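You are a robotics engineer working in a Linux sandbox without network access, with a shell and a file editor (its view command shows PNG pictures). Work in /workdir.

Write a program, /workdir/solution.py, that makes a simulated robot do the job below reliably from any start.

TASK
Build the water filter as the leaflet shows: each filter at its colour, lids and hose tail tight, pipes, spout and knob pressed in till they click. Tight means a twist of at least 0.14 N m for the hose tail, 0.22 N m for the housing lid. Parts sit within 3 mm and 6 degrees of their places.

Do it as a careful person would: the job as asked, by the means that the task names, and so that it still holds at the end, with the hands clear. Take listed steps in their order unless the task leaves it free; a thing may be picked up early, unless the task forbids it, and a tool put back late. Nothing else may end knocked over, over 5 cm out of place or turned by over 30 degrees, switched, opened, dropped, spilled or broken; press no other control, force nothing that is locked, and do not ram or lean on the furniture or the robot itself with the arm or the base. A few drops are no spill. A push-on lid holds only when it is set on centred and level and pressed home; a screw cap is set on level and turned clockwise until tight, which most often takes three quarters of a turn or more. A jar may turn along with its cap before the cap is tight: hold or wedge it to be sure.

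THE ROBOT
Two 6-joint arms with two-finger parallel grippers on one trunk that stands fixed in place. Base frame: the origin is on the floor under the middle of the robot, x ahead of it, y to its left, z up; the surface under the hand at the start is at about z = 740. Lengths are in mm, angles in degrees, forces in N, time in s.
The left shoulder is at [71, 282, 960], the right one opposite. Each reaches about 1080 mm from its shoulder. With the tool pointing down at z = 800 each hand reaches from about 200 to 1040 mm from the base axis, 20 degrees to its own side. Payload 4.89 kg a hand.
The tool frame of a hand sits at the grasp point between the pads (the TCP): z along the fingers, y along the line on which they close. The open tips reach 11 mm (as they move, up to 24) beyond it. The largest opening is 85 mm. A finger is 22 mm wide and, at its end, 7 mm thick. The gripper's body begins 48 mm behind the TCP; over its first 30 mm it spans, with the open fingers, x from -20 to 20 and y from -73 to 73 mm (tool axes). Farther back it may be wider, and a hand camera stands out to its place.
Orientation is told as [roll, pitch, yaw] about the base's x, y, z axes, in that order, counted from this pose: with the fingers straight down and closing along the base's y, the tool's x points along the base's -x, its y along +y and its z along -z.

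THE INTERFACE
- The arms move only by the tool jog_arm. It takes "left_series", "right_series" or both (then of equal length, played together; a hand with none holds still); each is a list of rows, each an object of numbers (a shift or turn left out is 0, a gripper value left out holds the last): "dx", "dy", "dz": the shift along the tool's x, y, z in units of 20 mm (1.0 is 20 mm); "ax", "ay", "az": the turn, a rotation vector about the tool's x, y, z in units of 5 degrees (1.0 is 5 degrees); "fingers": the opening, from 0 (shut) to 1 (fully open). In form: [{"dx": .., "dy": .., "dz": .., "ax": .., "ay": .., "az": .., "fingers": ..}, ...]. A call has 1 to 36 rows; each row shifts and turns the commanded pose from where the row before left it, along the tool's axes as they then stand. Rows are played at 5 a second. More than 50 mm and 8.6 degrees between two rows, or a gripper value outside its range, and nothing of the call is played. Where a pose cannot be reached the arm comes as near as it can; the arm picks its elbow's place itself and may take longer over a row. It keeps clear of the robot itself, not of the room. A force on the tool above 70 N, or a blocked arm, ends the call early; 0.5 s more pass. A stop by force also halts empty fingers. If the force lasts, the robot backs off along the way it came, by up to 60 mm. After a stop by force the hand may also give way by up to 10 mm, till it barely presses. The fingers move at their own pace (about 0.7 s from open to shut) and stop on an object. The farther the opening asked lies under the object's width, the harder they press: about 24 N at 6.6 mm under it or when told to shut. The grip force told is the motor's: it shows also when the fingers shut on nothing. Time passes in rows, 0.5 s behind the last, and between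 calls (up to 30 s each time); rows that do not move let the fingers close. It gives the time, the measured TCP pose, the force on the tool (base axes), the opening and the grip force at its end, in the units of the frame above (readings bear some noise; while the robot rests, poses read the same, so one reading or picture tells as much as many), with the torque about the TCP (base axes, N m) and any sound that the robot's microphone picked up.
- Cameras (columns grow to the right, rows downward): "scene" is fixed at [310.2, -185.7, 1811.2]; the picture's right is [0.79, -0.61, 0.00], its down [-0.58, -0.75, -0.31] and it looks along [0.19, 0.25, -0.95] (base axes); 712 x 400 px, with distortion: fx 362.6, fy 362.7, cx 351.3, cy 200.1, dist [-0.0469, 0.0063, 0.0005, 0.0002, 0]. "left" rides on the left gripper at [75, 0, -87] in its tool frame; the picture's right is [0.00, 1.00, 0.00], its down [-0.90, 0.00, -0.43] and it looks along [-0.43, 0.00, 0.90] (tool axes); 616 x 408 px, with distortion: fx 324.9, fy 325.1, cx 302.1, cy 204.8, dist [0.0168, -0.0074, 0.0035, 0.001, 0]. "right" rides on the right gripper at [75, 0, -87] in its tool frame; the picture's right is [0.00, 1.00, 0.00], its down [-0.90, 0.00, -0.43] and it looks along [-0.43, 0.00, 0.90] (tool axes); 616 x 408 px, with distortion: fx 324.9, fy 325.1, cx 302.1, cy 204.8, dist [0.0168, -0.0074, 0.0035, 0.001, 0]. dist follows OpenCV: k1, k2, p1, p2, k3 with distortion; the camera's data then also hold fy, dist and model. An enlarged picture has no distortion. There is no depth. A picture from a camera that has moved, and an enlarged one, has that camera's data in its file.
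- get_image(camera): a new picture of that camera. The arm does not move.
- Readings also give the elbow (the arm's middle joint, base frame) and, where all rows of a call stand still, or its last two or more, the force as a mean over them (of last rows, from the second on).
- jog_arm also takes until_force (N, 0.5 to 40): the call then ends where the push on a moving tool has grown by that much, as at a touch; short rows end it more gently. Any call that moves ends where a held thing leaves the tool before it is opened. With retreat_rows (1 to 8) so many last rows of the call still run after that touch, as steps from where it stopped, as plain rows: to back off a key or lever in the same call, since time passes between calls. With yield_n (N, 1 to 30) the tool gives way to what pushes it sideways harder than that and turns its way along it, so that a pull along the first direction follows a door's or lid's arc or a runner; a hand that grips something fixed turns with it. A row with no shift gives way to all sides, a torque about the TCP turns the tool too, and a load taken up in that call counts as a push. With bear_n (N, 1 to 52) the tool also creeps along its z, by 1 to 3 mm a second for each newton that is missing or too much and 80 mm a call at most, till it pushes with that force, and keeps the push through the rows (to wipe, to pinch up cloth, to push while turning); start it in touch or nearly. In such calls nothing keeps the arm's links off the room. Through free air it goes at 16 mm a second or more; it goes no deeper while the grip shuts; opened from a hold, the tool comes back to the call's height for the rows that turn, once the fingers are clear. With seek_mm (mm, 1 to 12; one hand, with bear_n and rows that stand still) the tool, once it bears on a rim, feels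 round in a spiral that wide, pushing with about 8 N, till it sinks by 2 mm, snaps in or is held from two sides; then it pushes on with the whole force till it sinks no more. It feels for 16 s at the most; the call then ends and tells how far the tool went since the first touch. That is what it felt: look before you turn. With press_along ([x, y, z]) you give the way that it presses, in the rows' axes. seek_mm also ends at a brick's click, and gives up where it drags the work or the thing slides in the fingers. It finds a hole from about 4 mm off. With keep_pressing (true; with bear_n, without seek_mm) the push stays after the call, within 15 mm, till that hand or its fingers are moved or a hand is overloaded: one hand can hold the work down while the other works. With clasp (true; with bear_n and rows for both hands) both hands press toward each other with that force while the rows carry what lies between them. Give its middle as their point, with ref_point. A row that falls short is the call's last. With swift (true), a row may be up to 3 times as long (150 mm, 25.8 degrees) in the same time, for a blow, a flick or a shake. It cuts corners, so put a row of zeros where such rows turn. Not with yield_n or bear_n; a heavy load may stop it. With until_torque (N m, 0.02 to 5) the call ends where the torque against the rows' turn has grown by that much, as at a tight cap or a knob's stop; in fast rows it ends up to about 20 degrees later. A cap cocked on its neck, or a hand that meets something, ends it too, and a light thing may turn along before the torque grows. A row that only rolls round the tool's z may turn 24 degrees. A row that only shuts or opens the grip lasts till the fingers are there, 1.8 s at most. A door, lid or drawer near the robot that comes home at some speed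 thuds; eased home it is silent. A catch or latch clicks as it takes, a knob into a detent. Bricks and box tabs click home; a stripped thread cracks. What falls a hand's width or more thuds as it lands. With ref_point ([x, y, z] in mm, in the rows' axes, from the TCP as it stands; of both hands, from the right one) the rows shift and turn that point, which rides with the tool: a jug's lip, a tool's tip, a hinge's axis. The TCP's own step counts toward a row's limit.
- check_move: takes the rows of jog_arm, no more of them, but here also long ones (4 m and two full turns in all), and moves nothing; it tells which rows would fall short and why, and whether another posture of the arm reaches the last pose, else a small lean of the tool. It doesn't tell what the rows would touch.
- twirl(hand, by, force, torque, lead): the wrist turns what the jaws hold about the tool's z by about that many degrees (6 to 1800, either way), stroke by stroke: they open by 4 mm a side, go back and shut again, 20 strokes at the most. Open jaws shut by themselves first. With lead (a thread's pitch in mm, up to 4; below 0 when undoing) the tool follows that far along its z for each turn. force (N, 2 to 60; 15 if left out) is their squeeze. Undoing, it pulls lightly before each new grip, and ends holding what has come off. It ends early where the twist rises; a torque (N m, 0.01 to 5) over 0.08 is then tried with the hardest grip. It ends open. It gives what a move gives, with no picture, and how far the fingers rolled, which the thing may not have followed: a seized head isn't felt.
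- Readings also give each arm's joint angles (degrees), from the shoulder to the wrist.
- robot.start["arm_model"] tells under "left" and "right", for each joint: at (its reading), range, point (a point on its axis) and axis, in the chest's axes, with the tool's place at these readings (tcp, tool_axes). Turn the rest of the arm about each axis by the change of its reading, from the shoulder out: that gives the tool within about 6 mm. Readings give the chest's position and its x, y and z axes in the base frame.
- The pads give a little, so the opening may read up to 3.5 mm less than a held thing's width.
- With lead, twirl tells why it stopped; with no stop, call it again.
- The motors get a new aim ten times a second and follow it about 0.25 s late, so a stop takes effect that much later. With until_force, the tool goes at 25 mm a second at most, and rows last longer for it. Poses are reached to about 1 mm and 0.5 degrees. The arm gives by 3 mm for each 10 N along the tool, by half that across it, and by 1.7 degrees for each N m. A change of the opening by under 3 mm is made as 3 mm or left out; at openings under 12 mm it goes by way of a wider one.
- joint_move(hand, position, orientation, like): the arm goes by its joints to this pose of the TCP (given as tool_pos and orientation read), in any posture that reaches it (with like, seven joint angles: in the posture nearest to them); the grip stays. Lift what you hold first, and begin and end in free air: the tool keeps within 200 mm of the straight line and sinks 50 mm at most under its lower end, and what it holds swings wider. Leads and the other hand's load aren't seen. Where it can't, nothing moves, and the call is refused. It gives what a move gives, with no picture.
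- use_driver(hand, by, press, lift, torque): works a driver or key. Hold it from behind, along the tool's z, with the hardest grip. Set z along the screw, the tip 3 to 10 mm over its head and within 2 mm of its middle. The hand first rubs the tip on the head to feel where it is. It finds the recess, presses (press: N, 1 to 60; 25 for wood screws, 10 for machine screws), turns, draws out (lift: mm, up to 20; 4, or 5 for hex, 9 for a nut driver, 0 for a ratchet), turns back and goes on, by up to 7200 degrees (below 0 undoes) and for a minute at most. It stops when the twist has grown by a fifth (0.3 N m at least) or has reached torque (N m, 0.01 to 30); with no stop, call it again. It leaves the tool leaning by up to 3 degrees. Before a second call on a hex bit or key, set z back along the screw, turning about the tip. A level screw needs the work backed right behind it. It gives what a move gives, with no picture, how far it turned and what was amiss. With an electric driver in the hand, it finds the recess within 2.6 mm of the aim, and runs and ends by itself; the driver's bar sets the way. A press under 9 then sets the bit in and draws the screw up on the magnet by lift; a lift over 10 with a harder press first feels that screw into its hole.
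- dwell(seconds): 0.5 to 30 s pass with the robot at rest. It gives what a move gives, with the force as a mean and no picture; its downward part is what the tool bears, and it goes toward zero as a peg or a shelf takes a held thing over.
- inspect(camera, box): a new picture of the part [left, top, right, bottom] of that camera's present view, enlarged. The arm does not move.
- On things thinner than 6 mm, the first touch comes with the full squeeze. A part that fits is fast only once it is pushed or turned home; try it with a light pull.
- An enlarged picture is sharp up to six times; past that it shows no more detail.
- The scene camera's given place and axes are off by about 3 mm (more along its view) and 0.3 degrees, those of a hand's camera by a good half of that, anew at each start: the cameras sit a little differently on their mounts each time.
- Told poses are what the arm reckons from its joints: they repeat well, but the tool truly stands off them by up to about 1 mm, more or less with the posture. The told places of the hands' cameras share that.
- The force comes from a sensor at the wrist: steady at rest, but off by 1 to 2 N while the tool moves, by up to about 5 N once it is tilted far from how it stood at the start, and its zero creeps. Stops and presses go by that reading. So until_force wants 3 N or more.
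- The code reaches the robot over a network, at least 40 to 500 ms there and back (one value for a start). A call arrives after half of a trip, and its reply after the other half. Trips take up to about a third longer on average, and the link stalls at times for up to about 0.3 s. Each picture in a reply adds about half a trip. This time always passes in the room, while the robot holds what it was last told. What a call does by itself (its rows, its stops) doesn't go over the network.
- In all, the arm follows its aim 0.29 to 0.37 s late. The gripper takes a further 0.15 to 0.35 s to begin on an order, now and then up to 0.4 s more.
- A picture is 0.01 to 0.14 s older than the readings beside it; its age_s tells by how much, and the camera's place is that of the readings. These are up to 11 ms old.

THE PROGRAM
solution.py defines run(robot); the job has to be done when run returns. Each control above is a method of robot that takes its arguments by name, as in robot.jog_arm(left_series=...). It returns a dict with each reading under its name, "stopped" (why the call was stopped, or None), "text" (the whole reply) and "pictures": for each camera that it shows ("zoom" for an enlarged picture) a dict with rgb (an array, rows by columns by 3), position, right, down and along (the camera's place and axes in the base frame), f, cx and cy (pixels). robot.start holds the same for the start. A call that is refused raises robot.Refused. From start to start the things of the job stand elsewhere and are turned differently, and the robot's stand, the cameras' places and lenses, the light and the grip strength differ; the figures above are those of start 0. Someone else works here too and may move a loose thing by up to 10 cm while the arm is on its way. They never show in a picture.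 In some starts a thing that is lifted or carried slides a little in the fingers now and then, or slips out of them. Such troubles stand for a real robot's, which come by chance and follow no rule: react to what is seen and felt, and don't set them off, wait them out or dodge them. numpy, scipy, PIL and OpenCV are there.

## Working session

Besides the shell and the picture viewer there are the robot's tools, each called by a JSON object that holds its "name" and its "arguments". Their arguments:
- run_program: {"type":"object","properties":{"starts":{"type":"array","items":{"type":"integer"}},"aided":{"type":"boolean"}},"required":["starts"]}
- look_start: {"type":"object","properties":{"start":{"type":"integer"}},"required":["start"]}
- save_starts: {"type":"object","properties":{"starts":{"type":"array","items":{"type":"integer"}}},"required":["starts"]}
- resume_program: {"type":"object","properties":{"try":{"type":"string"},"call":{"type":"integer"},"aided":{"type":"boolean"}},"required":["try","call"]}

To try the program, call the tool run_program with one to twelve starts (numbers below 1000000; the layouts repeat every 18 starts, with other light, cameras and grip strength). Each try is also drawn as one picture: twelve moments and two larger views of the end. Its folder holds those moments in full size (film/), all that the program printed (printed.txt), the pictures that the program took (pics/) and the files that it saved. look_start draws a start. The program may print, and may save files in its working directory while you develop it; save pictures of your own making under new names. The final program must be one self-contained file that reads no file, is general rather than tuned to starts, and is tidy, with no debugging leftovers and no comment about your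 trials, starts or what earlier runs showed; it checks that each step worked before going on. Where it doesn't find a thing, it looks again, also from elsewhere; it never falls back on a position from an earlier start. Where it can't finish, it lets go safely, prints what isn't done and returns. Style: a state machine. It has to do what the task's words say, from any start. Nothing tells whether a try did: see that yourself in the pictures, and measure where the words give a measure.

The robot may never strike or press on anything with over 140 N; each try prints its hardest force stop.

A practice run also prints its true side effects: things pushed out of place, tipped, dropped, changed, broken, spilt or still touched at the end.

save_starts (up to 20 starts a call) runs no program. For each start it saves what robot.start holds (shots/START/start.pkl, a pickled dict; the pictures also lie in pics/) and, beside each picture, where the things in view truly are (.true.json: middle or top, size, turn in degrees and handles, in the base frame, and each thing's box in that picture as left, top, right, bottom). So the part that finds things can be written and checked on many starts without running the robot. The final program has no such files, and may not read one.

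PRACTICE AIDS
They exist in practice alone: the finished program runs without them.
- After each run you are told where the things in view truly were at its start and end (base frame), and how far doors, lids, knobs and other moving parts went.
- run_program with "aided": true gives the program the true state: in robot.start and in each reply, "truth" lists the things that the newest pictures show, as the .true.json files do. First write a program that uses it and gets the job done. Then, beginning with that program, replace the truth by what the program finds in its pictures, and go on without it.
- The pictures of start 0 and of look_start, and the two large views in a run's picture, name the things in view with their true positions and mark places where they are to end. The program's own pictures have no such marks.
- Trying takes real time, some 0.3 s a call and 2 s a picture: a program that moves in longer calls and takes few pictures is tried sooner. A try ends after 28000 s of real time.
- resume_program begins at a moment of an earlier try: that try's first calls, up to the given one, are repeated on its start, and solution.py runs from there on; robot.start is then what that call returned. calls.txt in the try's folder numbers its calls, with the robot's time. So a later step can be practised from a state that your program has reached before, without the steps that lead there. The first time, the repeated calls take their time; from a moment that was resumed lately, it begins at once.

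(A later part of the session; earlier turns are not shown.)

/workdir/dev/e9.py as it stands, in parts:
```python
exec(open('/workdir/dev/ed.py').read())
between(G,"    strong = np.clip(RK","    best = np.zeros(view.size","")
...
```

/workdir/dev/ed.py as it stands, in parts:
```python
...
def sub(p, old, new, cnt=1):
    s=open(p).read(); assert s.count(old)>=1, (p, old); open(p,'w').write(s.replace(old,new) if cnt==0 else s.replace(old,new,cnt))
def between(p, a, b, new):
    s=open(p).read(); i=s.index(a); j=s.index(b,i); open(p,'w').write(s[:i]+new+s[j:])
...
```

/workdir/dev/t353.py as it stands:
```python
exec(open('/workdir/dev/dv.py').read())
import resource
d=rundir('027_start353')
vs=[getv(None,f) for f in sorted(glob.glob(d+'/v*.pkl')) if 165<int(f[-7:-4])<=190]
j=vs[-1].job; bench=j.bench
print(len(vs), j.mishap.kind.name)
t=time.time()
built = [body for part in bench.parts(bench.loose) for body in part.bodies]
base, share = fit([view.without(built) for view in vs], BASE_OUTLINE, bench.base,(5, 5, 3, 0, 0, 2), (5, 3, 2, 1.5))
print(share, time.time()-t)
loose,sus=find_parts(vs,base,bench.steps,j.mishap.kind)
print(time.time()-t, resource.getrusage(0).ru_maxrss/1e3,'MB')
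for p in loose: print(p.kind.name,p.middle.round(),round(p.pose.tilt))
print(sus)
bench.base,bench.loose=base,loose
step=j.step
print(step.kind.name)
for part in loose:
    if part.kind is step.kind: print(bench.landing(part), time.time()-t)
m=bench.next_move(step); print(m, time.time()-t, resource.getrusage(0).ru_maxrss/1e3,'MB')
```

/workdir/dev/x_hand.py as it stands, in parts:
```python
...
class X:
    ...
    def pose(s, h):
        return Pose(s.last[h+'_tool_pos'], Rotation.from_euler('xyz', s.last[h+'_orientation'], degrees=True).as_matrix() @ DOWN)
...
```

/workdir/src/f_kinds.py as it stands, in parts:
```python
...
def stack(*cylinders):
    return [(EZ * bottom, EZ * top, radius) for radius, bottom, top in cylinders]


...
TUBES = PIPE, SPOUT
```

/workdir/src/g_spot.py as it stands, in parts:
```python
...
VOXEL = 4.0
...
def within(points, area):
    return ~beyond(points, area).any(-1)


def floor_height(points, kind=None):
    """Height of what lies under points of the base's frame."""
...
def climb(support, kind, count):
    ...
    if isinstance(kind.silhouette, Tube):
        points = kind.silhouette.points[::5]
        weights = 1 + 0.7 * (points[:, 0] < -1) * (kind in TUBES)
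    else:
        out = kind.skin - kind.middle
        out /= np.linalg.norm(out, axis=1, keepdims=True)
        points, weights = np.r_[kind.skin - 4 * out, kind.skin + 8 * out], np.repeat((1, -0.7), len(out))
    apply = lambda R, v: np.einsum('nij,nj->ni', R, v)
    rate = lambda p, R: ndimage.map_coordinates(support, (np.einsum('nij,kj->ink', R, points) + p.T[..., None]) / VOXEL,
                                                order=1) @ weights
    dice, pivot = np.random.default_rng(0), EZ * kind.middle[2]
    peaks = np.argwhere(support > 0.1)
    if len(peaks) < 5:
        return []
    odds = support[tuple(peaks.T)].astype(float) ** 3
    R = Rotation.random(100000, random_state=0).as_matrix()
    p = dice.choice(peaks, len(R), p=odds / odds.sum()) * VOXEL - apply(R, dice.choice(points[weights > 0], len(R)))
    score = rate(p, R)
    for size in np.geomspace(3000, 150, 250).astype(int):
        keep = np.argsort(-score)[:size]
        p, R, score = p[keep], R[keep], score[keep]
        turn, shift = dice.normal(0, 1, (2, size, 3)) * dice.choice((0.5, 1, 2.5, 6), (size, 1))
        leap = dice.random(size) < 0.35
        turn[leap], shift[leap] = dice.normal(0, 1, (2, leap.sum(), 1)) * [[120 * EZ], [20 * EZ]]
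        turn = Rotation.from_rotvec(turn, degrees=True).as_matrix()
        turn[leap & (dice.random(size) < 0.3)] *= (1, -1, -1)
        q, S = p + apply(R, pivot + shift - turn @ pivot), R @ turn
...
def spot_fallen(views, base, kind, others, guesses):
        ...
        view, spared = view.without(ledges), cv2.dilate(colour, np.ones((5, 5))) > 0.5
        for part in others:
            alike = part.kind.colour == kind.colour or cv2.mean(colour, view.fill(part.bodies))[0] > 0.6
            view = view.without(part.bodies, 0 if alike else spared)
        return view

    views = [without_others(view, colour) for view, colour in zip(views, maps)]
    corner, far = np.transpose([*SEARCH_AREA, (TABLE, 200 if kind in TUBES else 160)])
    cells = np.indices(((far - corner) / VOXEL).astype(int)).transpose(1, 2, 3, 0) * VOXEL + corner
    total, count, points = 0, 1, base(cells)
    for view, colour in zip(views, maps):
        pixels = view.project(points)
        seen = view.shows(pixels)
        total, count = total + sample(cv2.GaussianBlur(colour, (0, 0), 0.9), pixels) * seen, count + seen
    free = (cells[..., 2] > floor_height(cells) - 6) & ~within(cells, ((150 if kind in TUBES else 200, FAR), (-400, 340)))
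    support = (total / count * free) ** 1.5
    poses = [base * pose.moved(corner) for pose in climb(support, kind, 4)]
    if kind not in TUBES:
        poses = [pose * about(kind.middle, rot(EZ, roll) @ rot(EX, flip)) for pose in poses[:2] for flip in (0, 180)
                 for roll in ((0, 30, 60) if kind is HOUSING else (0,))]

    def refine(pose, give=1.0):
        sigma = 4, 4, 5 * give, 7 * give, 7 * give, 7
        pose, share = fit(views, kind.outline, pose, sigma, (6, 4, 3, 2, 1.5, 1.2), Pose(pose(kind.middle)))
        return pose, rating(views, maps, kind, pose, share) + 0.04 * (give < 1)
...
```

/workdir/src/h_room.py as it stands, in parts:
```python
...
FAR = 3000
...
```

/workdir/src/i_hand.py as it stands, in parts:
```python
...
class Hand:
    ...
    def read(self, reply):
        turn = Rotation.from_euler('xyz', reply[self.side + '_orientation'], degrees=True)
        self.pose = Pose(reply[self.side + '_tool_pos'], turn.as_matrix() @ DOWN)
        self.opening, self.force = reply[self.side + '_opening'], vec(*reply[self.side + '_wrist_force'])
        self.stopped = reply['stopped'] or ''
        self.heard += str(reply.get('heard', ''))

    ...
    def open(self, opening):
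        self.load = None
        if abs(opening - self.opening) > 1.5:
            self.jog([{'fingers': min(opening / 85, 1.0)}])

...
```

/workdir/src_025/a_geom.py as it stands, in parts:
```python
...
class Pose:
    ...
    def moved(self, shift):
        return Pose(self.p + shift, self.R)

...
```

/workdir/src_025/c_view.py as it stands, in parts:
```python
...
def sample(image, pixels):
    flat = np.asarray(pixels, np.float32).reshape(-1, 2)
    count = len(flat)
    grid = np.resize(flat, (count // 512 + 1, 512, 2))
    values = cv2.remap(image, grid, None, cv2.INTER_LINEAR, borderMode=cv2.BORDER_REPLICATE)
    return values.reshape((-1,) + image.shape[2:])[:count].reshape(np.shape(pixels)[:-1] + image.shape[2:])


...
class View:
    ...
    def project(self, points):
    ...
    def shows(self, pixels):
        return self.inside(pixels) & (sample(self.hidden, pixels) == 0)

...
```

```bash
cd /workdir; cat src/i_hand.py src/j_plan.py
```

```text
# ---------------------------------------------------------------- the hands

TURN_LIMIT = 168        # of the wrist
CEILING = 95            # height over the base above which nothing loose stands
STILL = [{}] * 3


def burden(opening, load):
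    """Spheres round the gripper and its load, in the tool's frame."""
    return np.r_[gripper_spheres(round(opening)), load.spheres] if load else gripper_spheres(round(opening))


class Hand:
    """One arm with its gripper and its camera."""

    def __init__(self, robot, side):
        self.robot, self.side = robot, side
        self.arm = Kinematics(robot.start['arm_model'][side], vec(*robot.start['chest position']))
        self.home = tool_pose((330, 450 if side == 'left' else -400, 1100))
        self.mount, self.white = MOUNT, np.zeros(3)
        self.load, self.width = None, 0.0       # the part held, with its pose in the tool's frame
        self.heard = ''
        self.read(robot.start)
        self.tare = self.force

    def read(self, reply):
        turn = Rotation.from_euler('xyz', reply[self.side + '_orientation'], degrees=True)
        self.pose = Pose(reply[self.side + '_tool_pos'], turn.as_matrix() @ DOWN)
        self.opening, self.force = reply[self.side + '_opening'], vec(*reply[self.side + '_wrist_force'])
        self.stopped = reply['stopped'] or ''
        self.heard += str(reply.get('heard', ''))

    @property
    def held(self):
        return Part(self.load.kind, self.pose * self.load.pose)

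    @property
    def push(self):
        """The force on the tool since its last guarded move began."""
        return self.force - self.tare

    def jog(self, rows, **options):
        self.read(self.robot.jog_arm(**{self.side + '_series': rows}, **options))
        if not self.load:
            return
        kind = self.load.kind
        if 'left the tool' in self.stopped or self.opening < 2.5:
            self.load = None
            raise Trouble(f'the {kind.name} slipped out of the fingers')
        if self.opening < self.width - 5:
            self.load, self.width = Part(kind, self.load.pose.raised(15)), self.opening
            raise Trouble(f'the {kind.name} slid in the fingers')

    def follow(self, poses, **options):
        rows = []
        for a, b in zip([self.pose] + poses, poses):
            change = a.inv() * b
            rows.append(dict(zip(('dx', 'dy', 'dz', 'ax', 'ay', 'az'), np.r_[change.p / 20, rotvec(change.R) / 5].tolist())))
        for first in range(0, len(rows), 36):
            self.jog(rows[first:first + 36], **options)
            if self.stopped:
                break

    def between(self, a, b, step):
        """Poses on the straight way from a to b, turning the way that the wrist can."""
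        (lean, yaw), (last_lean, last_yaw) = lean_and_yaw(a.R), lean_and_yaw(b.R)
        turn, ends = wrap(last_yaw - yaw), [self.arm.solve(pose) for pose in (a, b)]
        if all(ends):
            turn += 360 * round((ends[1][0] - ends[0][0] - turn) / 360)
        angle = math.hypot(turn, np.linalg.norm(last_lean - lean))
        count = max(1, math.ceil(max(np.linalg.norm(b.p - a.p) / step, angle / min(step, 7.5))))
        return [Pose(a.p + (b.p - a.p) * t, rot(lean + (last_lean - lean) * t) @ rot(EZ, yaw + turn * t) @ DOWN)
                for t in np.arange(1, count + 1) / count]

    def move(self, goal, step=20):
        self.follow(self.between(self.pose, goal, step))

    def feel(self, goal, force, step=2.5):
        """Moves straight on until the push has grown by `force`. Tells whether it did."""
        self.tare = self.force
        self.follow(self.between(self.pose, goal, step), until_force=force)
        return bool(self.stopped)

    def relax(self):
        """Gives way until the arm is no longer sprung against what it touches."""
        if np.linalg.norm(self.push) > 3:
            self.move(self.pose.moved(0.15 * (self.push + self.pose.z * (self.push @ self.pose.z))), 5)

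    def open(self, opening):
        self.load = None
        if abs(opening - self.opening) > 1.5:
            self.jog([{'fingers': min(opening / 85, 1.0)}])

    def shut(self):
        self.jog([{'fingers': 0.0}])

    def picture(self):
        return self.robot.get_image(camera=self.side)['pictures'][self.side]

    def view(self, picture=None, tool=None):
        return View(picture or self.picture(), tool or self.pose, self.mount, self.opening, self.white)

    def spheres(self, tool, opening, load=None):
        """Spheres round the arm, the gripper and its load at a pose; None where that is out of reach."""
        solution = self.arm.solve(tool)
        if not solution or abs(solution[0]) > TURN_LIMIT:
            return None
        return np.r_[placed(tool, burden(opening, load)), arm_spheres(solution[1], tool)]

    def rods(self, tool):
        """Cylinders round the gripper and the arm at a pose, with some room to spare."""
        solution = self.arm.solve(tool)
        spheres = placed(tool, gripper_spheres(30))
        spheres = np.r_[spheres, arm_spheres(solution[1], tool)] if solution else spheres
        return [(s[:3] - 1.2 * s[3] * EZ, s[:3] + 1.2 * s[3] * EZ, 1.3 * s[3]) for s in spheres if s[3] > 5]

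    def route(self, room, start, goal, opening, load=None):
        """The corners of a clear way: straight up, across, and straight down. None if there is none."""
        if self.spheres(goal, opening) is None:
            return None
        across = [start] + self.between(start, goal, 15)
        tips = burden(opening, load)[:, :3]
        level = room.base.p[2] - min((tips @ pose.R[2]).min() for pose in across)
        for height in level + np.arange(20 if load else CEILING, 290, 25):
            way = []
            for pose in across:
                tries = np.arange(max(height, pose.p[2]), min(start.p[2], goal.p[2]) - 60, -10)
                pose = next((pose.at_height(z) for z in tries if self.arm.solve(pose.at_height(z))), pose)
                spheres = self.spheres(pose, opening, load)
                if spheres is None:
                    return None
                anything, parts, _ = room.gaps(spheres)
                if anything < (0 if len(way) > 1 else -6) or parts < 8:
                    break
                way.append(pose)
            else:
                return way
        return None

    def travel(self, room, goal):
        way = self.route(room, self.pose, goal, self.opening, self.load)
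        if not way:
            raise Trouble(f'the {self.side} hand finds no clear way')
        step = 32 if self.load else 46
        poses = self.between(self.pose, way[0], step) + [way[0]] if way[0].p[2] > self.pose.p[2] + 1 else [self.pose]
        for pose, following in zip(way[1:], way[2:] + [None]):
            if not following or len(self.between(poses[-1], following, step)) > 1:
                poses += self.between(poses[-1], pose, step)
        if way[-1].p[2] > goal.p[2] + 5:
            poses += [way[-1]] * 2
        self.follow(poses + self.between(way[-1], goal, step))
        if np.linalg.norm(self.pose.p - goal.p) > 6 or np.linalg.norm(rotvec(self.pose.R.T @ goal.R)) > 3:
            raise Trouble(f'the {self.side} hand did not arrive: {self.stopped or "it fell short"}')


# ---------------------------------------------------------------- planning

STANDOFF = 70           # how far behind a hold the hand stops to look
HOVER = 9               # how far above its first touch a part is held to aim it
MEETINGS = box_points((-130,), (-80, 40, 160), (150, 220))      # where one hand may offer a tube to the other


class Step:
    """A place in the filter that wants a part."""

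    def __init__(self, kind, x, y, z):
        self.kind, self.seat = kind, Pose((x, y, z))
        self.done = False


def leaflet_steps(filters):
    steps = [Step(CUP, *CUP_WELL, POCKET), Step(KNOB, *SHAFT, 1), Step(TAIL, *STUD, 0)]
    for kinds, x, z in (([HOUSING] * 3, 0, POCKET), (filters, 0, 4), ([SEAL] * 3, 0, 76), ([LID] * 3, 0, 79.3),
                        ([PIPE] * 3, PIPE_HOLE, POCKET)):
        steps += [Step(kind, x, y, z) for kind, y in zip(kinds, STATIONS)]
    return steps + [Step(SPOUT, *SPOUT_HOLE, POCKET)]


class Move:
    """One way to take a part and to bring it to its seat, aside, or to the other hand."""

    def __init__(self, hand, part, spin, lean, *site):
        self.hand, self.part, self.spin, self.lean, self.site = hand, part, spin, lean, site
        self.grasp, self.width = part.kind.grasp(spin, lean, *site)
        self.cost, self.opening = 0.0, self.width + 14
        self.gropes = bool(site) or part.kind is SEAL       # the finger tips feel for what the part lies on
        self.goal, self.drop, self.step, self.onward = None, 0.0, None, None
        self.undoing, self.landed = False, False

    def to(self, goal, cost, drop, step=None):
        move = copy.copy(self)
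        move.goal, move.cost, move.drop, move.step = goal, self.cost + cost, drop, step
        return move

    def undone(self):
        """The move that puts the part back where it came from."""
        move = self.to(self.part.pose, 0, 0)
        move.onward, move.undoing = None, True
        return move

    @property
    def hover(self):
        """Where the part is held just before it is lowered."""
        kind = self.part.kind
        return self.goal.raised(max(kind.entry, self.drop) + HOVER if self.step else 0 if self.onward else kind.lift)

    @property
    def lookout(self):
        """Where the part is held to aim it."""
        vantage = self.part.kind.vantage
        return self.goal.moved(self.goal.R @ vantage) if self.step and vantage is not None else self.hover


class Bench:
    """What is known about the work, and the moves that can be made in it."""

    def __init__(self, hands):
        self.hands, self.base = hands, None
        self.loose, self.steps = [], []
        self.failed = []        # (hand, tool pose) of holds that did not work

    def seat(self, step):
        return self.base * step.seat

    def parts(self, without=()):
        seated = [Part(step.kind, self.seat(step)) for step in self.steps if step.done]
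        return seated + [part for part in self.loose if part not in without]

    def partner(self, hand):
        return self.hands[hand is self.hands[0]]

    def room(self, hand, without=(), beside=None):
        """What a hand has to keep clear of while the other one is at home, or at the pose `beside`."""
        other = self.partner(hand)
        return Room(self.base, [rod for part in self.parts(without) for rod in part.rods] + other.rods(beside or other.home))

    def access(self, room, hand, tool, opening, high=None):
        """What it costs to work at a pose of the tool; None where that can't be done."""
        if tool.z[2] > -0.45 or abs(tool.R[2, 1]) > 0.4:
            return None
        spheres = []
        for pose in (tool.backed(STANDOFF), tool, tool.backed(20), tool.raised(high or 30)):
            spheres.append(hand.spheres(pose, opening))
            if spheres[-1] is None:
                return None
        anything, parts, leaflet = room.gaps(np.vstack(spheres))
        if anything < 0.4 or parts < 1:
            return None
        tilt, turn = 180 - tool.tilt, hand.arm.solve(tool)[0]
        return (tilt / 8 + (turn / 110) ** 2 + max(0, 16 - parts) ** 2 / 25 + max(0, -leaflet) / 5
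                + (np.linalg.norm(hand.pose.p - hand.home.p) < 10))

    def picks(self, part, ways, without=()):
        """The ways in which a part can be taken, the best first."""
        found, ways = [], list(ways)
        for hand in self.hands:
            room = self.room(hand, (part, *without))
            for way in ways:
                move = Move(hand, part, *way)
                tool = part.pose * move.grasp
                for play, extra in ((min(14, 1.7 * move.width), 0), (7, 4)):
                    cost = self.access(room, hand, tool.raised(1.5 * move.gropes), move.width + play)
                    if cost is not None:
                        tried = sum(who is hand and np.linalg.norm(tool.p - pose.p) < 30
                                    and np.linalg.norm(rotvec(tool.R.T @ pose.R)) < 20 for who, pose in self.failed)
                        move.cost = cost + extra + 5 * tried + 3 * (part.kind is SEAL and move.spin != 0)
                        move.opening = move.width + play
                        found.append(move)
                        break
        return sorted(found, key=lambda move: move.cost)

    def place(self, room, move, goal, least, seating=False):
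        """The cost of putting a part down, and how far above its goal, by `least` or more, it has to be let go."""
        kind, hand = move.part.kind, move.hand
        for drop in np.arange(least, least + 3, 1.25):
            tool = goal.raised(drop) * move.grasp
            cost = self.access(room, hand, tool, move.opening, seating and max(kind.entry - drop, 0) + HOVER)
            if cost is None:
                continue
            if seating and kind.torque:
                fingers = gripper_spheres(round(move.width + 9))
                sweep = [placed(tool.turned(yaw), fingers) for yaw in range(0, 360, 15)]
                if hand.arm.solve(tool)[0] < 125 - TURN_LIMIT or room.gaps(np.vstack(sweep))[0] < 0.4:
                    return None
            return cost + drop - least, drop
        return None

    def first_clear(self, moves, without=()):
        """The cheapest of the moves for which the ways to the part and from there to the goal are clear."""
        for move in sorted(moves, key=lambda move: move.cost)[:25]:
            hand, part = move.hand, move.part
            room, load = self.room(hand, (part, *without)), Part(part.kind, move.grasp.inv())
            start = part.pose.raised(part.kind.lift) * move.grasp
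            if (hand.route(room, start, move.lookout * move.grasp, move.width, load)
                    and hand.route(room, hand.home, (part.pose * move.grasp).backed(STANDOFF), move.opening)
                    and (not move.onward or self.can_meet(move))):
                return move
        return None

    def direct(self, part, step, without=()):
        """The best move that takes a part straight to its seat."""
        others = [rod for other in self.loose if other not in (part, *without) for rod in other.rods]
        if part.pose.tilt > 60 or Room(self.base, others).gaps(Part(part.kind, self.seat(step)).spheres)[1] < -6:
            return None
        rooms = {hand: self.room(hand, (part, *without)) for hand in self.hands}
        places, moves = {}, []
        for pick in self.picks(part, part.kind.seating, without):
            for turn in range(0, 360, part.kind.symmetry):
                goal, key = self.seat(step) * upright((0, 0, 0), turn), (pick.hand, pick.lean, pick.opening, (pick.spin + turn) % 360)
                if key not in places:
                    places[key] = self.place(rooms[pick.hand], pick, goal, part.kind.drop, True)
                if places[key]:
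                    moves.append(pick.to(goal, *places[key], step))
        return self.first_clear(moves, without)

    def landing(self, part):
        """For a part that has come to rest in an open seat of its kind, the move that would have put it there."""
        kind, moves = part.kind, []
        for step in self.steps:
            seat = self.seat(step)
            x, y, z = part.pose.p - seat.p
            if step.kind is kind and not step.done and part.pose.tilt < 25 and math.hypot(x, y) < 6 and z < 16:
                part.pose = seat.raised(z)
                for hand, spin in itertools.product(self.hands, kind.spins):
                    move = Move(hand, part, spin, 0)
                    move.landed, place = True, self.place(self.room(hand, (part,)), move, seat, kind.drop, True)
                    if place:
                        moves.append(move.to(seat, *place, step))
        return min(moves, key=lambda move: move.cost, default=None)

    def free_spots(self, part, avoid=()):
        """Places on the board with room for a part, the roomiest first and no two close together."""
        room, rated = self.room(self.hands[0], (part,)), []
        (x0, x1), (y0, y1) = BOARD_AREA
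        for x, y in itertools.product(np.arange(x0 + 40, x1 - 40, 15), np.arange(y0 + 50, y1 - 40, 15)):
            point = self.base(vec(x, y, BOARD))
            anything, parts, _ = room.gaps(np.array([(*point + EZ * z, 0) for z in (4, 40, 80)]))
            edge = min(np.linalg.norm(beyond(vec(x, y, 0), np.c_[body.min(0), body.max(0)][:2])) for body in (BASE_BODY, RACK_BODY))
            gap = min(parts, 2 * edge - 20, *(np.hypot(x - a, y - b) - 25 for a, b in RAIL_SITES)) - part.kind.radius
            if anything > 0 and gap > 12 and all(np.linalg.norm((point - other)[:2]) > 140 for other in avoid):
                rated.append((min(gap, 60) - np.hypot(x + 140, y) / 15, point))
        spots = []
        for _, point in sorted(rated, key=lambda entry: -entry[0]):
            if all(np.linalg.norm(point - other) > 50 for other in spots):
                spots.append(point)
        return spots[:6]

    def aside(self, part, picks, tilt, useful=lambda part: True, avoid=()):
        """The best move that puts a part on a free spot, standing (tilt 0) or lying, so that it is of use there."""
        kind = part.kind
        rest = next((rest for rest in kind.rests() if abs(rest.tilt - tilt) < 10), None)
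        rooms = {hand: self.room(hand, (part,)) for hand in self.hands}
        for point in self.free_spots(part, avoid) if rest else ():
            moves = []
            for pick, yaw in itertools.product(picks, range(0, 360, 30)):
                for roll in np.array((0, 180) if tilt else (0,)) - (90 if kind in TUBES else pick.spin):
                    goal = Pose(point, self.base.R).turned(yaw) * rest * upright((0, 0, 0), roll)
                    place = self.place(rooms[pick.hand], pick, goal, 0)
                    if place:
                        moves.append(pick.to(goal, *place))
            for _ in range(4 if tilt else 1):
                move = self.first_clear(moves)
                if not move:
                    break
                index = self.loose.index(part)
                self.loose[index] = Part(kind, move.goal)
                good = useful(self.loose[index])
                self.loose[index] = part
                if good:
                    return move
                moves = [other for other in moves if other.goal.z @ move.goal.z < 0.7]
        return None

    def relay(self, part, tilt, useful=lambda part: True, avoid=()):
        picks = [pick for pick in self.picks(part, part.kind.handling()) if abs(abs(pick.lean) - tilt) < 60]
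        picks.sort(key=lambda pick: pick.cost + abs(abs(pick.lean) - tilt) / 8)
        return self.aside(part, picks[:10], tilt, useful, avoid)

    def free_hole(self, kind):
        """The pose of a tube in the hole of the rack that has the most room."""
        poses = [self.base * Pose(hole) for hole in (RACK_HOLES[3:] if kind is SPOUT else RACK_HOLES[:3])]
        return max(poses, key=lambda pose: self.room(self.hands[0]).gaps(Part(kind, pose).spheres)[1])

    def hand_over(self, part, step):
        """The best move that takes a fallen tube by its long leg and offers its bend to the other hand."""
        kind, moves = part.kind, []
        picks = self.picks(part, [way for way in kind.handling() if way[2] in kind.sites[1:4]])
        for giver, taker in (self.hands, self.hands[::-1]):
            onward = Move(taker, Part(kind, self.free_hole(kind)), *kind.seating[0])
            place = self.place(self.room(taker, (part,)), onward, self.seat(step), 0, True)
            own, room = [pick for pick in picks if pick.hand is giver and place][:4], self.room(giver, (part,))
            for pick, point, yaw, pitch in itertools.product(own, self.base(MEETINGS), range(0, 360, 30), (-45, 45)):
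                offer = tool_pose(point, yaw, pitch)
                goal = offer * pick.grasp.inv()
                tool = goal * onward.grasp
                giving = giver.spheres(offer, pick.opening, Part(kind, pick.grasp.inv()))
                taking = taker.spheres(tool, onward.opening)
                if goal.tilt > 65 or giving is None or taking is None or room.gaps(giving)[0] < 15:
                    continue
                gap = self.room(taker, (part,), offer).gaps(taking)[0]
                if gap > 10:
                    turns = giver.arm.solve(offer)[0], taker.arm.solve(tool)[0]
                    cost = place[0] + np.square(turns).sum() / 110 ** 2 + max(0, 40 - gap) / 8 + point[2] / 100
                    moves.append(pick.to(goal, cost, 0))
                    moves[-1].onward = onward.to(self.seat(step), *place, step)
        return self.first_clear(moves)

    def can_meet(self, move):
        """Whether the ways to and from a hand-over are clear."""
        giver, onward, gone = move.hand, move.onward, (move.part,)
        taker, offer, tool = onward.hand, move.goal * move.grasp, move.goal * onward.grasp
        load = Part(move.part.kind, onward.grasp.inv())
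        return (taker.route(self.room(taker, gone, offer), taker.home, tool.backed(STANDOFF), onward.opening)
                and giver.route(self.room(giver, gone, tool), offer.backed(STANDOFF), giver.home, move.opening)
                and taker.route(self.room(taker, gone), tool, onward.lookout * onward.grasp, onward.width, load))

    def detour(self, part, step):
        """A move that puts a part where it can be taken to its seat, or at least where it can be stood up."""
        if part.kind in TUBES:
            return self.hand_over(part, step) or self.relay(part, 90, lambda moved: self.hand_over(moved, step))
        crowd = [other for other in self.loose if other is not part and np.linalg.norm(other.middle - self.seat(step).p) < 130]
        return (self.relay(part, 0, lambda moved: self.direct(moved, step, crowd))
                or self.relay(part, 90, lambda moved: self.relay(moved, 0)))

    def make_room(self, part, step, works):
        """A move that takes away the neighbour but for which the part could be moved."""
        sites = part.middle, self.seat(step).p
        others = [other for other in self.loose if other is not part and other.kind not in TUBES]
        others.sort(key=lambda other: min(np.linalg.norm(other.middle - site) for site in sites))
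        for count, other in itertools.product((0, 4), others[:4]):
            rest = copy.copy(self)
            rest.loose = [kept for kept in self.loose if kept is not other and kept not in others[:count]]
            if works(rest):
                move = self.relay(other, 0, avoid=sites) or self.relay(other, 90, avoid=sites)
                if move:
                    return move
        return None

    def in_the_way(self, part):
        """Whether a loose part has come to lie on the filter, or is a tube that has fallen."""
        if part.kind in TUBES and part.pose.tilt > 10:
            return True
        return within(self.base.inv()(part.middle), ((-65, 65), (-187, 167)))

    def next_move(self, step):
        """The next move towards filling a step: straight there, by a detour, or making room."""
        parts = sorted((part for part in self.loose if part.kind is step.kind), key=lambda part: part.pose.tilt)
        for group in ([part for part in parts if self.in_the_way(part)], parts):
            moves = list(filter(None, (self.direct(part, step) for part in group)))
            if moves:
                return min(moves, key=lambda move: move.cost)
            for part in group:
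                move = (self.make_room(part, step, lambda bench: bench.direct(part, step))
                        or self.detour(part, step)
                        or self.make_room(part, step, lambda bench: bench.detour(part, step)))
                if move:
                    return move
        return None

    def drag(self, part):
        """The hand, its pose and the shift with which a finger tip on a wedged part best draws it into the open."""
        skin, best = part.pose(part.kind.skin), None
        high = skin[skin[:, 2] > skin[:, 2].max() - 4 - part.kind.size / 10]
        for hand in self.hands:
            room = self.room(hand, (part,))
            shifts = [45 * bearing(angle) for angle in range(0, 360, 30)]
            gains = [sum(min(room.gaps(part.spheres + (*shift * t + 9 * EZ, 0))[0], 20) for t in (0.3, 0.6, 1))
                     + min(room.gaps(part.spheres + (*shift, 0))[1], 40) - (self.base.inv()(part.middle + shift)[0] + 120) ** 2 / 1500
                     for shift in shifts]
            for point, yaw, k in itertools.product(high, range(-90, 90, 30), np.argsort(gains)[-3:]):
                tool = tool_pose(point + EZ * tip_reach(0), yaw)
                costs = [self.access(room, hand, pose, 0) for pose in (tool, tool.moved(shifts[k]))]
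                if None not in costs:
                    cost = sum(costs) + np.linalg.norm((point - part.middle)[:2]) / 10 - gains[k]
                    if not best or cost < best[0]:
                        best = cost, hand, tool, shifts[k]
        return best and best[1:]
```

```bash
cd /workdir; cat dev/dbg.py dev/inject.py dev/sum.py dev/l.py dev/ed.py
```

```text
# ================= development wrapper
import pickle, os, base64, io, traceback
LOG = open('log.txt', 'w')
def log(*a): print(*a, file=LOG, flush=True)
r1 = lambda v: np.round(np.array(v, float), 1).tolist()
KINDS = {k.name: k for k in (*FILTERS, LID, KNOB, TAIL, SEAL, CUP, HOUSING, PIPE, SPOUT)}
TN = {'housing': 'filter housing', 'lid': 'housing lid', 'knob': 'flow knob', 'seal': 'housing seal'}
class Proxy:
    def __init__(s, robot, n=0): s.r, s.start, s.Refused, s.n, s.truth, s.job = robot, robot.start, robot.Refused, n, [], None
    def __getattr__(s, name):
        def call(**kw):
            try: rep = getattr(s.r, name)(**kw)
            except s.Refused as e: log('  REFUSED', name, e); raise
            s.n += 1
            if rep.get('truth'): s.truth = rep['truth']
            if name in ('get_image', 'inspect'):
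                h = [h for h in s.job.hands if h.side == kw['camera']][0]
                pic = list(rep['pictures'].values())[0]
                pickle.dump(dict(pic=pic, tool=(h.pose.p, h.pose.R), mount=(h.mount.p, h.mount.R), white=h.white, opening=h.opening, truth=rep.get('truth'),
                                 job=dumps(s.job), state=s.job.now), open(f'v{s.n:03d}.pkl', 'wb'))
                log(f'  {s.n} {name} {h.side}')
            elif 'left_tool_pos' in rep:
                h = kw.get('hand') or ('left' if 'left_series' in kw else 'right')
                o = {k: v for k, v in kw.items() if 'series' not in k and k != 'hand'}
                ex = {k: v for k, v in rep.items() if not k.startswith(('left', 'right', 'chest')) and k not in ('text', 'time', 'pictures', 'truth', 'stopped')}
                log(f"  {s.n} t{rep['time']} {h[0]} {name if name != 'jog_arm' else len(kw[h + '_series'])} {o or ''}", rep[h + '_tool_pos'], rep[h + '_orientation'], 'F', rep[h + '_wrist_force'], 'M', rep[h + '_moment'],
                    'op', rep[h + '_opening'], rep[h + '_finger_force'] or '', (rep['stopped'] or '').replace('the force on the tool changed by as much as was asked', 'TOUCH').split('; the commanded')[0].replace('stopped in ', '').replace(f' ({h} hand)', ''), ex or '')
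            return rep
        return call
class Pk(pickle.Pickler):
    def persistent_id(s, o):
        if isinstance(o, Kind): return ('kind', o.name)
        if isinstance(o, Proxy): return ('robot', 0)
        if isinstance(o, type) and o.__name__ in ('Pose', 'Hand', 'Job', 'Bench', 'Part', 'Step', 'Move', 'Kinematics'): return ('class', o.__name__)
def dumps(o):
    f = io.BytesIO(); Pk(f, 2).dump(o); return f.getvalue()
def loads(b, robot=None):
    class Up(pickle.Unpickler):
        def persistent_load(s, k): return KINDS[k[1]] if k[0] == 'kind' else robot if k[0] == 'robot' else globals()[k[1]]
    return Up(io.BytesIO(b)).load()
def versus(job, part):
    tt = [t for t in job.robot.truth if t['name'] == TN.get(part.kind.name, part.kind.name)]
    if not tt: return ''
    t = min(tt, key=lambda t: np.linalg.norm(part.middle - t['centre']))
    return f"err {r1(part.middle - t['centre'])} tilt {part.pose.tilt:.1f}/{t.get('tilt')}"
def spy(name, after):
    f = getattr(Job, name, None)
    if f:
        def g(self, *a, **k):
            before = (self.hand.load, self.bench.base); r = f(self, *a, **k); log('   ', name, *after(self, r, *before)); return r
        g.__name__ = name; setattr(Job, name, g)
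def rel(a, b): d = b.inv() * a; return f'{r1(d.p)} {r1(rotvec(d.R))}'
spy('gauge', lambda j, r, load, base: (np.round(r, 2), 'vs nominal', rel(j.hand.load.pose, j.move.grasp.inv()), versus(j, j.hand.held)))
spy('find_seat', lambda j, r, load, base: (np.round(r, 2), rel(j.bench.base, base), r1(j.bench.base.p), round(j.bench.base.yaw, 2)))
_sight = sight
def sight(view, base, part, *a):
    pose, score = _sight(view, base, part, *a); log(f'    sight {score:.2f}', rel(pose, part.pose), versus(JOB, Part(part.kind, pose))); return pose, score
_seated = seated
def seated(view, kind, seat):
    pose, share = _seated(view, kind, seat)
    log(f'    check {share:.2f}', r1(pose.p - seat.p), round(pose.tilt, 1), versus(JOB, Part(kind, pose)), '| goal', versus(JOB, Part(kind, seat))); return pose, share
_advance = Job.advance
def advance(self, state):
    self.now = state.__name__; m = self.move
    extra = ''
    if self.now == 'approach': extra = f'{m.part.kind.name} {m.hand.side} spin {m.spin} lean {m.lean} cost {m.cost:.1f} drop {m.drop} {"seat" if m.step else "aside"} from {r1(m.part.middle)} to {r1(m.goal.p)}'
    if self.hand.load and m: extra = f'gap {self.gap():.1f} off {r1((self.hand.held.pose.p - m.goal.p)[:2])}'
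    log(f'[{self.robot.n}] {self.now.upper()} {extra}')
    pickle.dump((self.robot.n, self.now, dumps(self)), open(f's{self.robot.n:03d}_{self.now}.pkl', 'wb'))
    nxt = _advance(self, state)
    if self.now == 'survey':
        log('    base', r1(self.bench.base.p), round(self.bench.base.yaw, 2), [(p.kind.name[:4], *np.round(self.bench.base.inv()(p.middle)[:2]).astype(int).tolist(), round(p.pose.tilt)) for p in self.bench.loose])
    if STOP and STOP(self, nxt): return None
    return nxt
Job.advance = advance
Job.step = property(lambda j: next((s for k, s in enumerate(j.bench.steps) if not s.done and (ONLY is None or k in ONLY)), None))
_print = print
def print(*a, **k):
    if 'file' not in k: log('!!', *a)
    _print(*a, **k)
ONLY = RESUME = STOP = None
def run(robot):
    global JOB
    if RESUME:
        n, now, b = pickle.loads(base64.b64decode(RESUME)); proxy = Proxy(robot, n); JOB = proxy.job = loads(b, proxy)
        state = getattr(JOB, now)
        while state: state = JOB.advance(state)
    else:
        proxy = Proxy(robot); JOB = proxy.job = Job(proxy); JOB.run()
    print('undone', [k for k, s in enumerate(JOB.bench.steps) if not s.done])
import random
_carry = Job.carry
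def carry(self):
    hand, move = self.hand, self.move
    rng = random.Random(SEED * 100000 + self.robot.n * 1000 + int(self.bench.base.p[0] * 37) % 1000)
    if move.undoing or self.attempts > 2 or rng.random() > DROPS.get(move.part.kind.name, OTHER):
        return _carry(self)
    real = hand.follow
    def part_way(poses, **o):
        k = rng.randint(0, len(poses))
        if k: real(poses[:k])
    hand.follow = part_way
    try: self.travel(hand, self.bring(move.lookout))
    except Trouble: pass
    del hand.follow
    log('    DROP', move.part.kind.name, 'at', r1(self.bench.base.inv()(hand.pose.p)))
    hand.open(min(85, hand.opening + 8))
    raise Trouble(f'(injected) the {move.part.kind.name} slipped out of the fingers')
Job.carry = carry
_find = find_parts
def find_parts(*a):
    import time; t = time.process_time(); r = _find(*a); log(f'    find_parts {time.process_time() - t:.1f}s'); return r
_fallen = spot_fallen
def spot_fallen(views, base, kind, *a):
    pose, rated = _fallen(views, base, kind, *a); log(f'    fallen {kind.name} {rated:.2f}', r1(base.inv()(pose(kind.middle))), f'tilt {pose.tilt:.0f}', versus(JOB, Part(kind, pose))); return pose, rated
import sys,glob,re
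# one line per move
for d in sorted(glob.glob(f'/workdir/runs/{sys.argv[1]}*')):
    print('==',d[-12:]); line=''
    for l in open(d+'/log.txt'):
        l=l.rstrip()
        if 'APPROACH' in l:
            print(line) if line else 0
            m=re.match(r'(\[\d+\]) APPROACH (.*) (left|right) spin (\S+) lean (\S+) cost (\S+) drop \S+ (\S+)',l); line=f"{m[1]} {m[2][:4]} {m[3][0]}{m[5]}{'~' if m[7]=='aside' else ''}"
        elif l.startswith('!!'): line+=' '+l[:60]
        elif l.startswith('    sight'): line+=' S'+l.split()[1]
        elif l.startswith('    gauge'):
            m=re.match(r'\s+gauge (\S+) vs nominal \[(.*?)\] \[(.*?)\]',l); a=m[2].split(', '); b=m[3].split(', '); line+=f' G{m[1]}({a[0]},{a[2]},{b[1]})'
        elif l.startswith('    find_seat'): line+=' B'+l.split()[1]
        elif re.match(r'\[\d+\] (PRESS|SCREW|RELEASE) gap',l): line+=' '+l.split()[1][0]+l.split()[3]
        elif 'seek_mm' in l: line+=' SEEK'
        elif l.startswith('    check'):
            m=re.match(r'\s+check (\S+) \[(.*?)\] (\S+)',l); line+=f" C{m[1]}({m[2].replace(' ','')},t{m[3]})"
        if "'heard'" in l: line+=' <'+re.search(r"'heard': ([^}]*)",l)[1][:30]+'>'
    print(line)
# compact log: l.py RUN [from] [to]
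import sys,glob,re
f=glob.glob(f'/workdir/runs/{sys.argv[1]}*')[0]+'/log.txt'; a=int(sys.argv[2]) if len(sys.argv)>2 else 0; b=int(sys.argv[3]) if len(sys.argv)>3 else 9999
n=0; state=''
for l in open(f):
    m=re.match(r'\[(\d+)\] (\w+)',l)
    if m: n=int(m[1]); state=m[2]
    if not a<=n<=b or 'get_image' in l: continue
    if state=='SURVEY' and re.match(r'  \d+ t',l): continue
    if m and state in('PLAN',): continue
    l=re.sub(r' M \[.*?\]','',l.rstrip()); l=re.sub(r"\{?'stopped in row.*",'',l); l=l.replace(', ',',').replace("'",'')
    if l.startswith('    base'): l=l[:330]
    print(l[:330])
import os; os.chdir('/workdir')
def sub(p, old, new, cnt=1):
    s=open(p).read(); assert s.count(old)>=1, (p, old); open(p,'w').write(s.replace(old,new) if cnt==0 else s.replace(old,new,cnt))
def between(p, a, b, new):
    s=open(p).read(); i=s.index(a); j=s.index(b,i); open(p,'w').write(s[:i]+new+s[j:])
A,B,C,D,E,F,G,R,H,J,K=['src/'+f for f in sorted(os.listdir('src')) if f.endswith('.py')]
```

```bash
cd /workdir; cp -r src src_027; cat > /tmp/e.py <<'E'
exec(open('/workdir/dev/ed.py').read())
sub(G,"""    rate = lambda p, R: ndimage.map_coordinates(support, (np.einsum('nij,kj->ink', R, points) + p.T[..., None]) / VOXEL,
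                                                order=1) @ weights
""","""
    def rate(p, R):
        cells = (np.einsum('nij,kj->ink', R, points) + p.T[..., None]) / VOXEL
        return ndimage.map_coordinates(support, cells, order=1) @ weights

""")
sub(G,"""    score = rate(p, R)
    for size""","""    score = np.concatenate([rate(*batch) for batch in zip(np.split(p, 50), np.split(R, 50))])
    for size""")
between(G,"    total, count, points = 0, 1, base(cells)","    poses = [base * pose.moved(corner)","""    blurred = [cv2.GaussianBlur(colour, (0, 0), 0.9) for colour in maps]

    def filled(cells):
        \"\"\"How well all the views agree that the colour is at these places.\"\"\"
        total, count, points = 0, 1, base(cells)
        for view, colour in zip(views, blurred):
            pixels = view.project(points)
            seen = view.shows(pixels)
            total, count = total + sample(colour, pixels) * seen, count + seen
        leaflet = within(cells, ((150 if kind in TUBES else 200, FAR), (-400, 340)))
        return (total / count * (cells[..., 2] > floor_height(cells) - 6) * ~leaflet) ** 1.5

    support = np.stack([filled(layer * VOXEL + corner) for layer in grid])
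""")
sub(G,"    cells = np.indices(((far - corner) / VOXEL).astype(int)).transpose(1, 2, 3, 0) * VOXEL + corner\n","    grid = np.indices(((far - corner) / VOXEL).astype(int), np.int16).transpose(1, 2, 3, 0)\n")
E
python /tmp/e.py; cat dev/lib.py; timeout 500 python dev/t353.py | grep -E "MB|housing"
```

```text
import pickle,glob,sys,os,json
for f in sorted(glob.glob('/workdir/src/*.py')): exec(compile(open(f).read(),f,'exec'))
np.set_printoptions(suppress=True,linewidth=200)
def load(p): return pickle.load(open(p if p.endswith('.pkl') else p+'.pkl','rb'))
def save(img,name='v'): cv2.imwrite(f'/workdir/dev/{name}.png', np.clip(img,0,255).astype(np.uint8)[:,:,::-1] if img.ndim==3 else np.clip(img,0,255).astype(np.uint8))
def tile(ims,cols):
    h=max(i.shape[0] for i in ims); w=max(i.shape[1] for i in ims)
    W=np.zeros((h*((len(ims)+cols-1)//cols),w*cols,3),np.float32)
    for k,i in enumerate(ims):
        if i.ndim==2: i=np.dstack([i]*3)
        W[(k//cols)*h:(k//cols)*h+i.shape[0],(k%cols)*w:(k%cols)*w+i.shape[1]]=i
    return W
def ortho(v,z,x0,x1,y0,y1,res):
    X,Y=np.meshgrid(np.arange(x1,x0,-res),np.arange(y1,y0,-res),indexing='ij')
    uv=v.project(np.dstack([X,Y,np.full_like(X,z)]))
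    return sample(v.rgb,uv)*v.inside(uv)[...,None]
def dots(im,uv,col=(0,255,255),k=1):
    for u in (uv+.5)*k-.5:
        if 0<=u[0]<im.shape[1]-1 and 0<=u[1]<im.shape[0]-1: im[int(round(u[1])),int(round(u[0]))]=col
def overlay(v,pose,features,im=None,col=(0,255,255),k=1):
    if im is None: im=cv2.resize(v.rgb,None,fx=k,fy=k,interpolation=cv2.INTER_CUBIC)*1.3
    for f in features:
        p=f.edges(pose.inv()(v.camera.p))[0]
        if len(p): dots(im,v.project(pose(p)),col,k)
    return im
def topose(s,h): return Pose(s[h+'_tool_pos'], Rotation.from_euler('xyz', s[h+'_orientation'], degrees=True).as_matrix() @ DOWN)
11 housing
23.617764472961426 249.468 MB
housing [691.   2. 802.] 0
housing
<__main__.Move object at 0x7f27ea72ecf0> 25.188016414642334 249.468 MB
```

```bash
cd /workdir; python dev/sum.py 027_start357 | cut -c1-220 | tail -50; python dev/sum.py 027_start358 | cut -c1-220 | tail -14
```

```text
== 027_start357
[20] drip r0 S1.34 G0.59(0.1,0.8,-0.2) G0.39(0.1,0.8,-0.2) B1.0 R1.1 C0.33(0.0,0.1,-1.4,t0.4)
[35] knob r0 S1.44 G0.93(-0.4,0.3,-0.0) G0.83(-0.3,0.2,-0.0) B1.0 P1.7 <'snap', 'stopped in row 10 (ri> R-1.2 C1.00(0.1,-0.1,0.2,t0.6)
[51] hose r-55~ S1.33 G0.78(-0.9,0.7,0.1) G0.83(-0.9,0.8,0.3) R2.3
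[65] mine r0~ S1.42 G0.95(0.2,0.3,-0.4) !! Trouble: (injected) the mineral filter slipped out of the
[101] hose l0 S1.34 G0.92(-0.4,-0.2,0.2) G0.81(-0.4,-0.6,0.3) B0.89 S4.4 C0.96(0.1,-0.3,-1.3,t1.0)
[119] hous l0 S1.21 G0.71(-0.6,0.9,0.1) !! Trouble: (injected) the housing slipped out of the finger
[153] hous r0 S1.17 G0.8(-0.2,0.8,0.3) G0.54(-0.0,-0.5,0.2) B0.99 R0.2 C0.36(0.1,0.0,1.1,t0.9)
[168] hous l0 S1.12 G0.7(0.4,-0.2,-0.2) G0.49(0.1,-0.4,-0.0) B1.0 R-0.3 C0.36(-0.0,-0.1,2.3,t0.4) !! undone [5, 6, 7, 8, 9, 10, 11, 12, 13, 14, 15, 16, 17, 18
[35] knob r0 S1.42 G0.85(0.3,0.5,0.2) G0.86(0.4,0.1,0.1) B0.98 P1.4 <'snap', 'stopped in row 9 (rig> R-0.2 C1.00(0.0,0.1,-0.3,t0.5)
[51] hose r45~ S0.98 G0.84(1.8,-2.2,-0.4) G0.92(1.0,-1.8,-0.5) R3.6
[65] hose r0 S1.32 G0.9(0.1,0.2,-0.2) G0.85(0.0,0.1,-0.4) B0.98 S4.3 C0.96(-0.0,0.1,-1.1,t0.5)
[82] hous r0 S0.90 G0.76(-0.1,0.9,0.1) G0.53(0.5,-0.8,-0.4) B0.98 R-0.1 C0.40(0.1,0.1,1.1,t1.0)
[97] hous l-45~ S0.87 G0.52(0.1,0.3,-0.2) G0.66(-0.3,0.5,0.1) R1.2
[113] hous l0 S1.14 G0.73(-0.4,0.3,0.4) G0.33(-0.4,0.3,0.4) B0.99 R0.3 C0.33(-0.0,-0.1,-0.6,t0.4)
[127] hous l-55~ S0.86 G0.2(0.2,0.1,-0.1) G0.2(0.2,0.1,-0.1) R-1.0
[141] hous l0 S1.11 G0.85(0.2,-1.2,-0.3) G0.42(-1.1,-1.4,0.6) B1.0 R-1.0 C0.33(0.1,-0.1,0.5,t0.9)
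[156] sedi l0 S1.32 G0.88(-0.0,0.4,-0.6) <'thud'> !! Trouble: (injected) the sediment filter slipped out of th
[192] sedi l-135~ S1.40 G0.92(0.3,-0.9,0.3) G1.0(0.2,-0.9,0.4) R-2.7
[208] sedi l-55~ S1.36 G0.95(-1.0,-0.3,1.0) G0.99(-2.5,-1.5,1.1) R-1.7
[221] sedi l0 S1.29 G0.82(-0.9,-1.1,0.7) G0.77(-0.7,-1.3,0.6) B0.95 R9.2 C0.66(0.1,0.3,-3.6,t1.1)
[235] carb l0 S1.41 G0.97(1.5,-0.2,-0.7) G0.89(1.1,-0.2,-0.5) B0.97 R8.9 C0.87(-0.2,-0.2,-3.0,t0.6)
[249] mine l0 S1.41 G0.97(-0.3,-0.2,-0.1) !! Trouble: (injected) the mineral filter slipped out of the !! Trouble: no mineral filter is in sight and in reach. !! Trouble: no mineral filter is in sight and in reach. !! Tr
```

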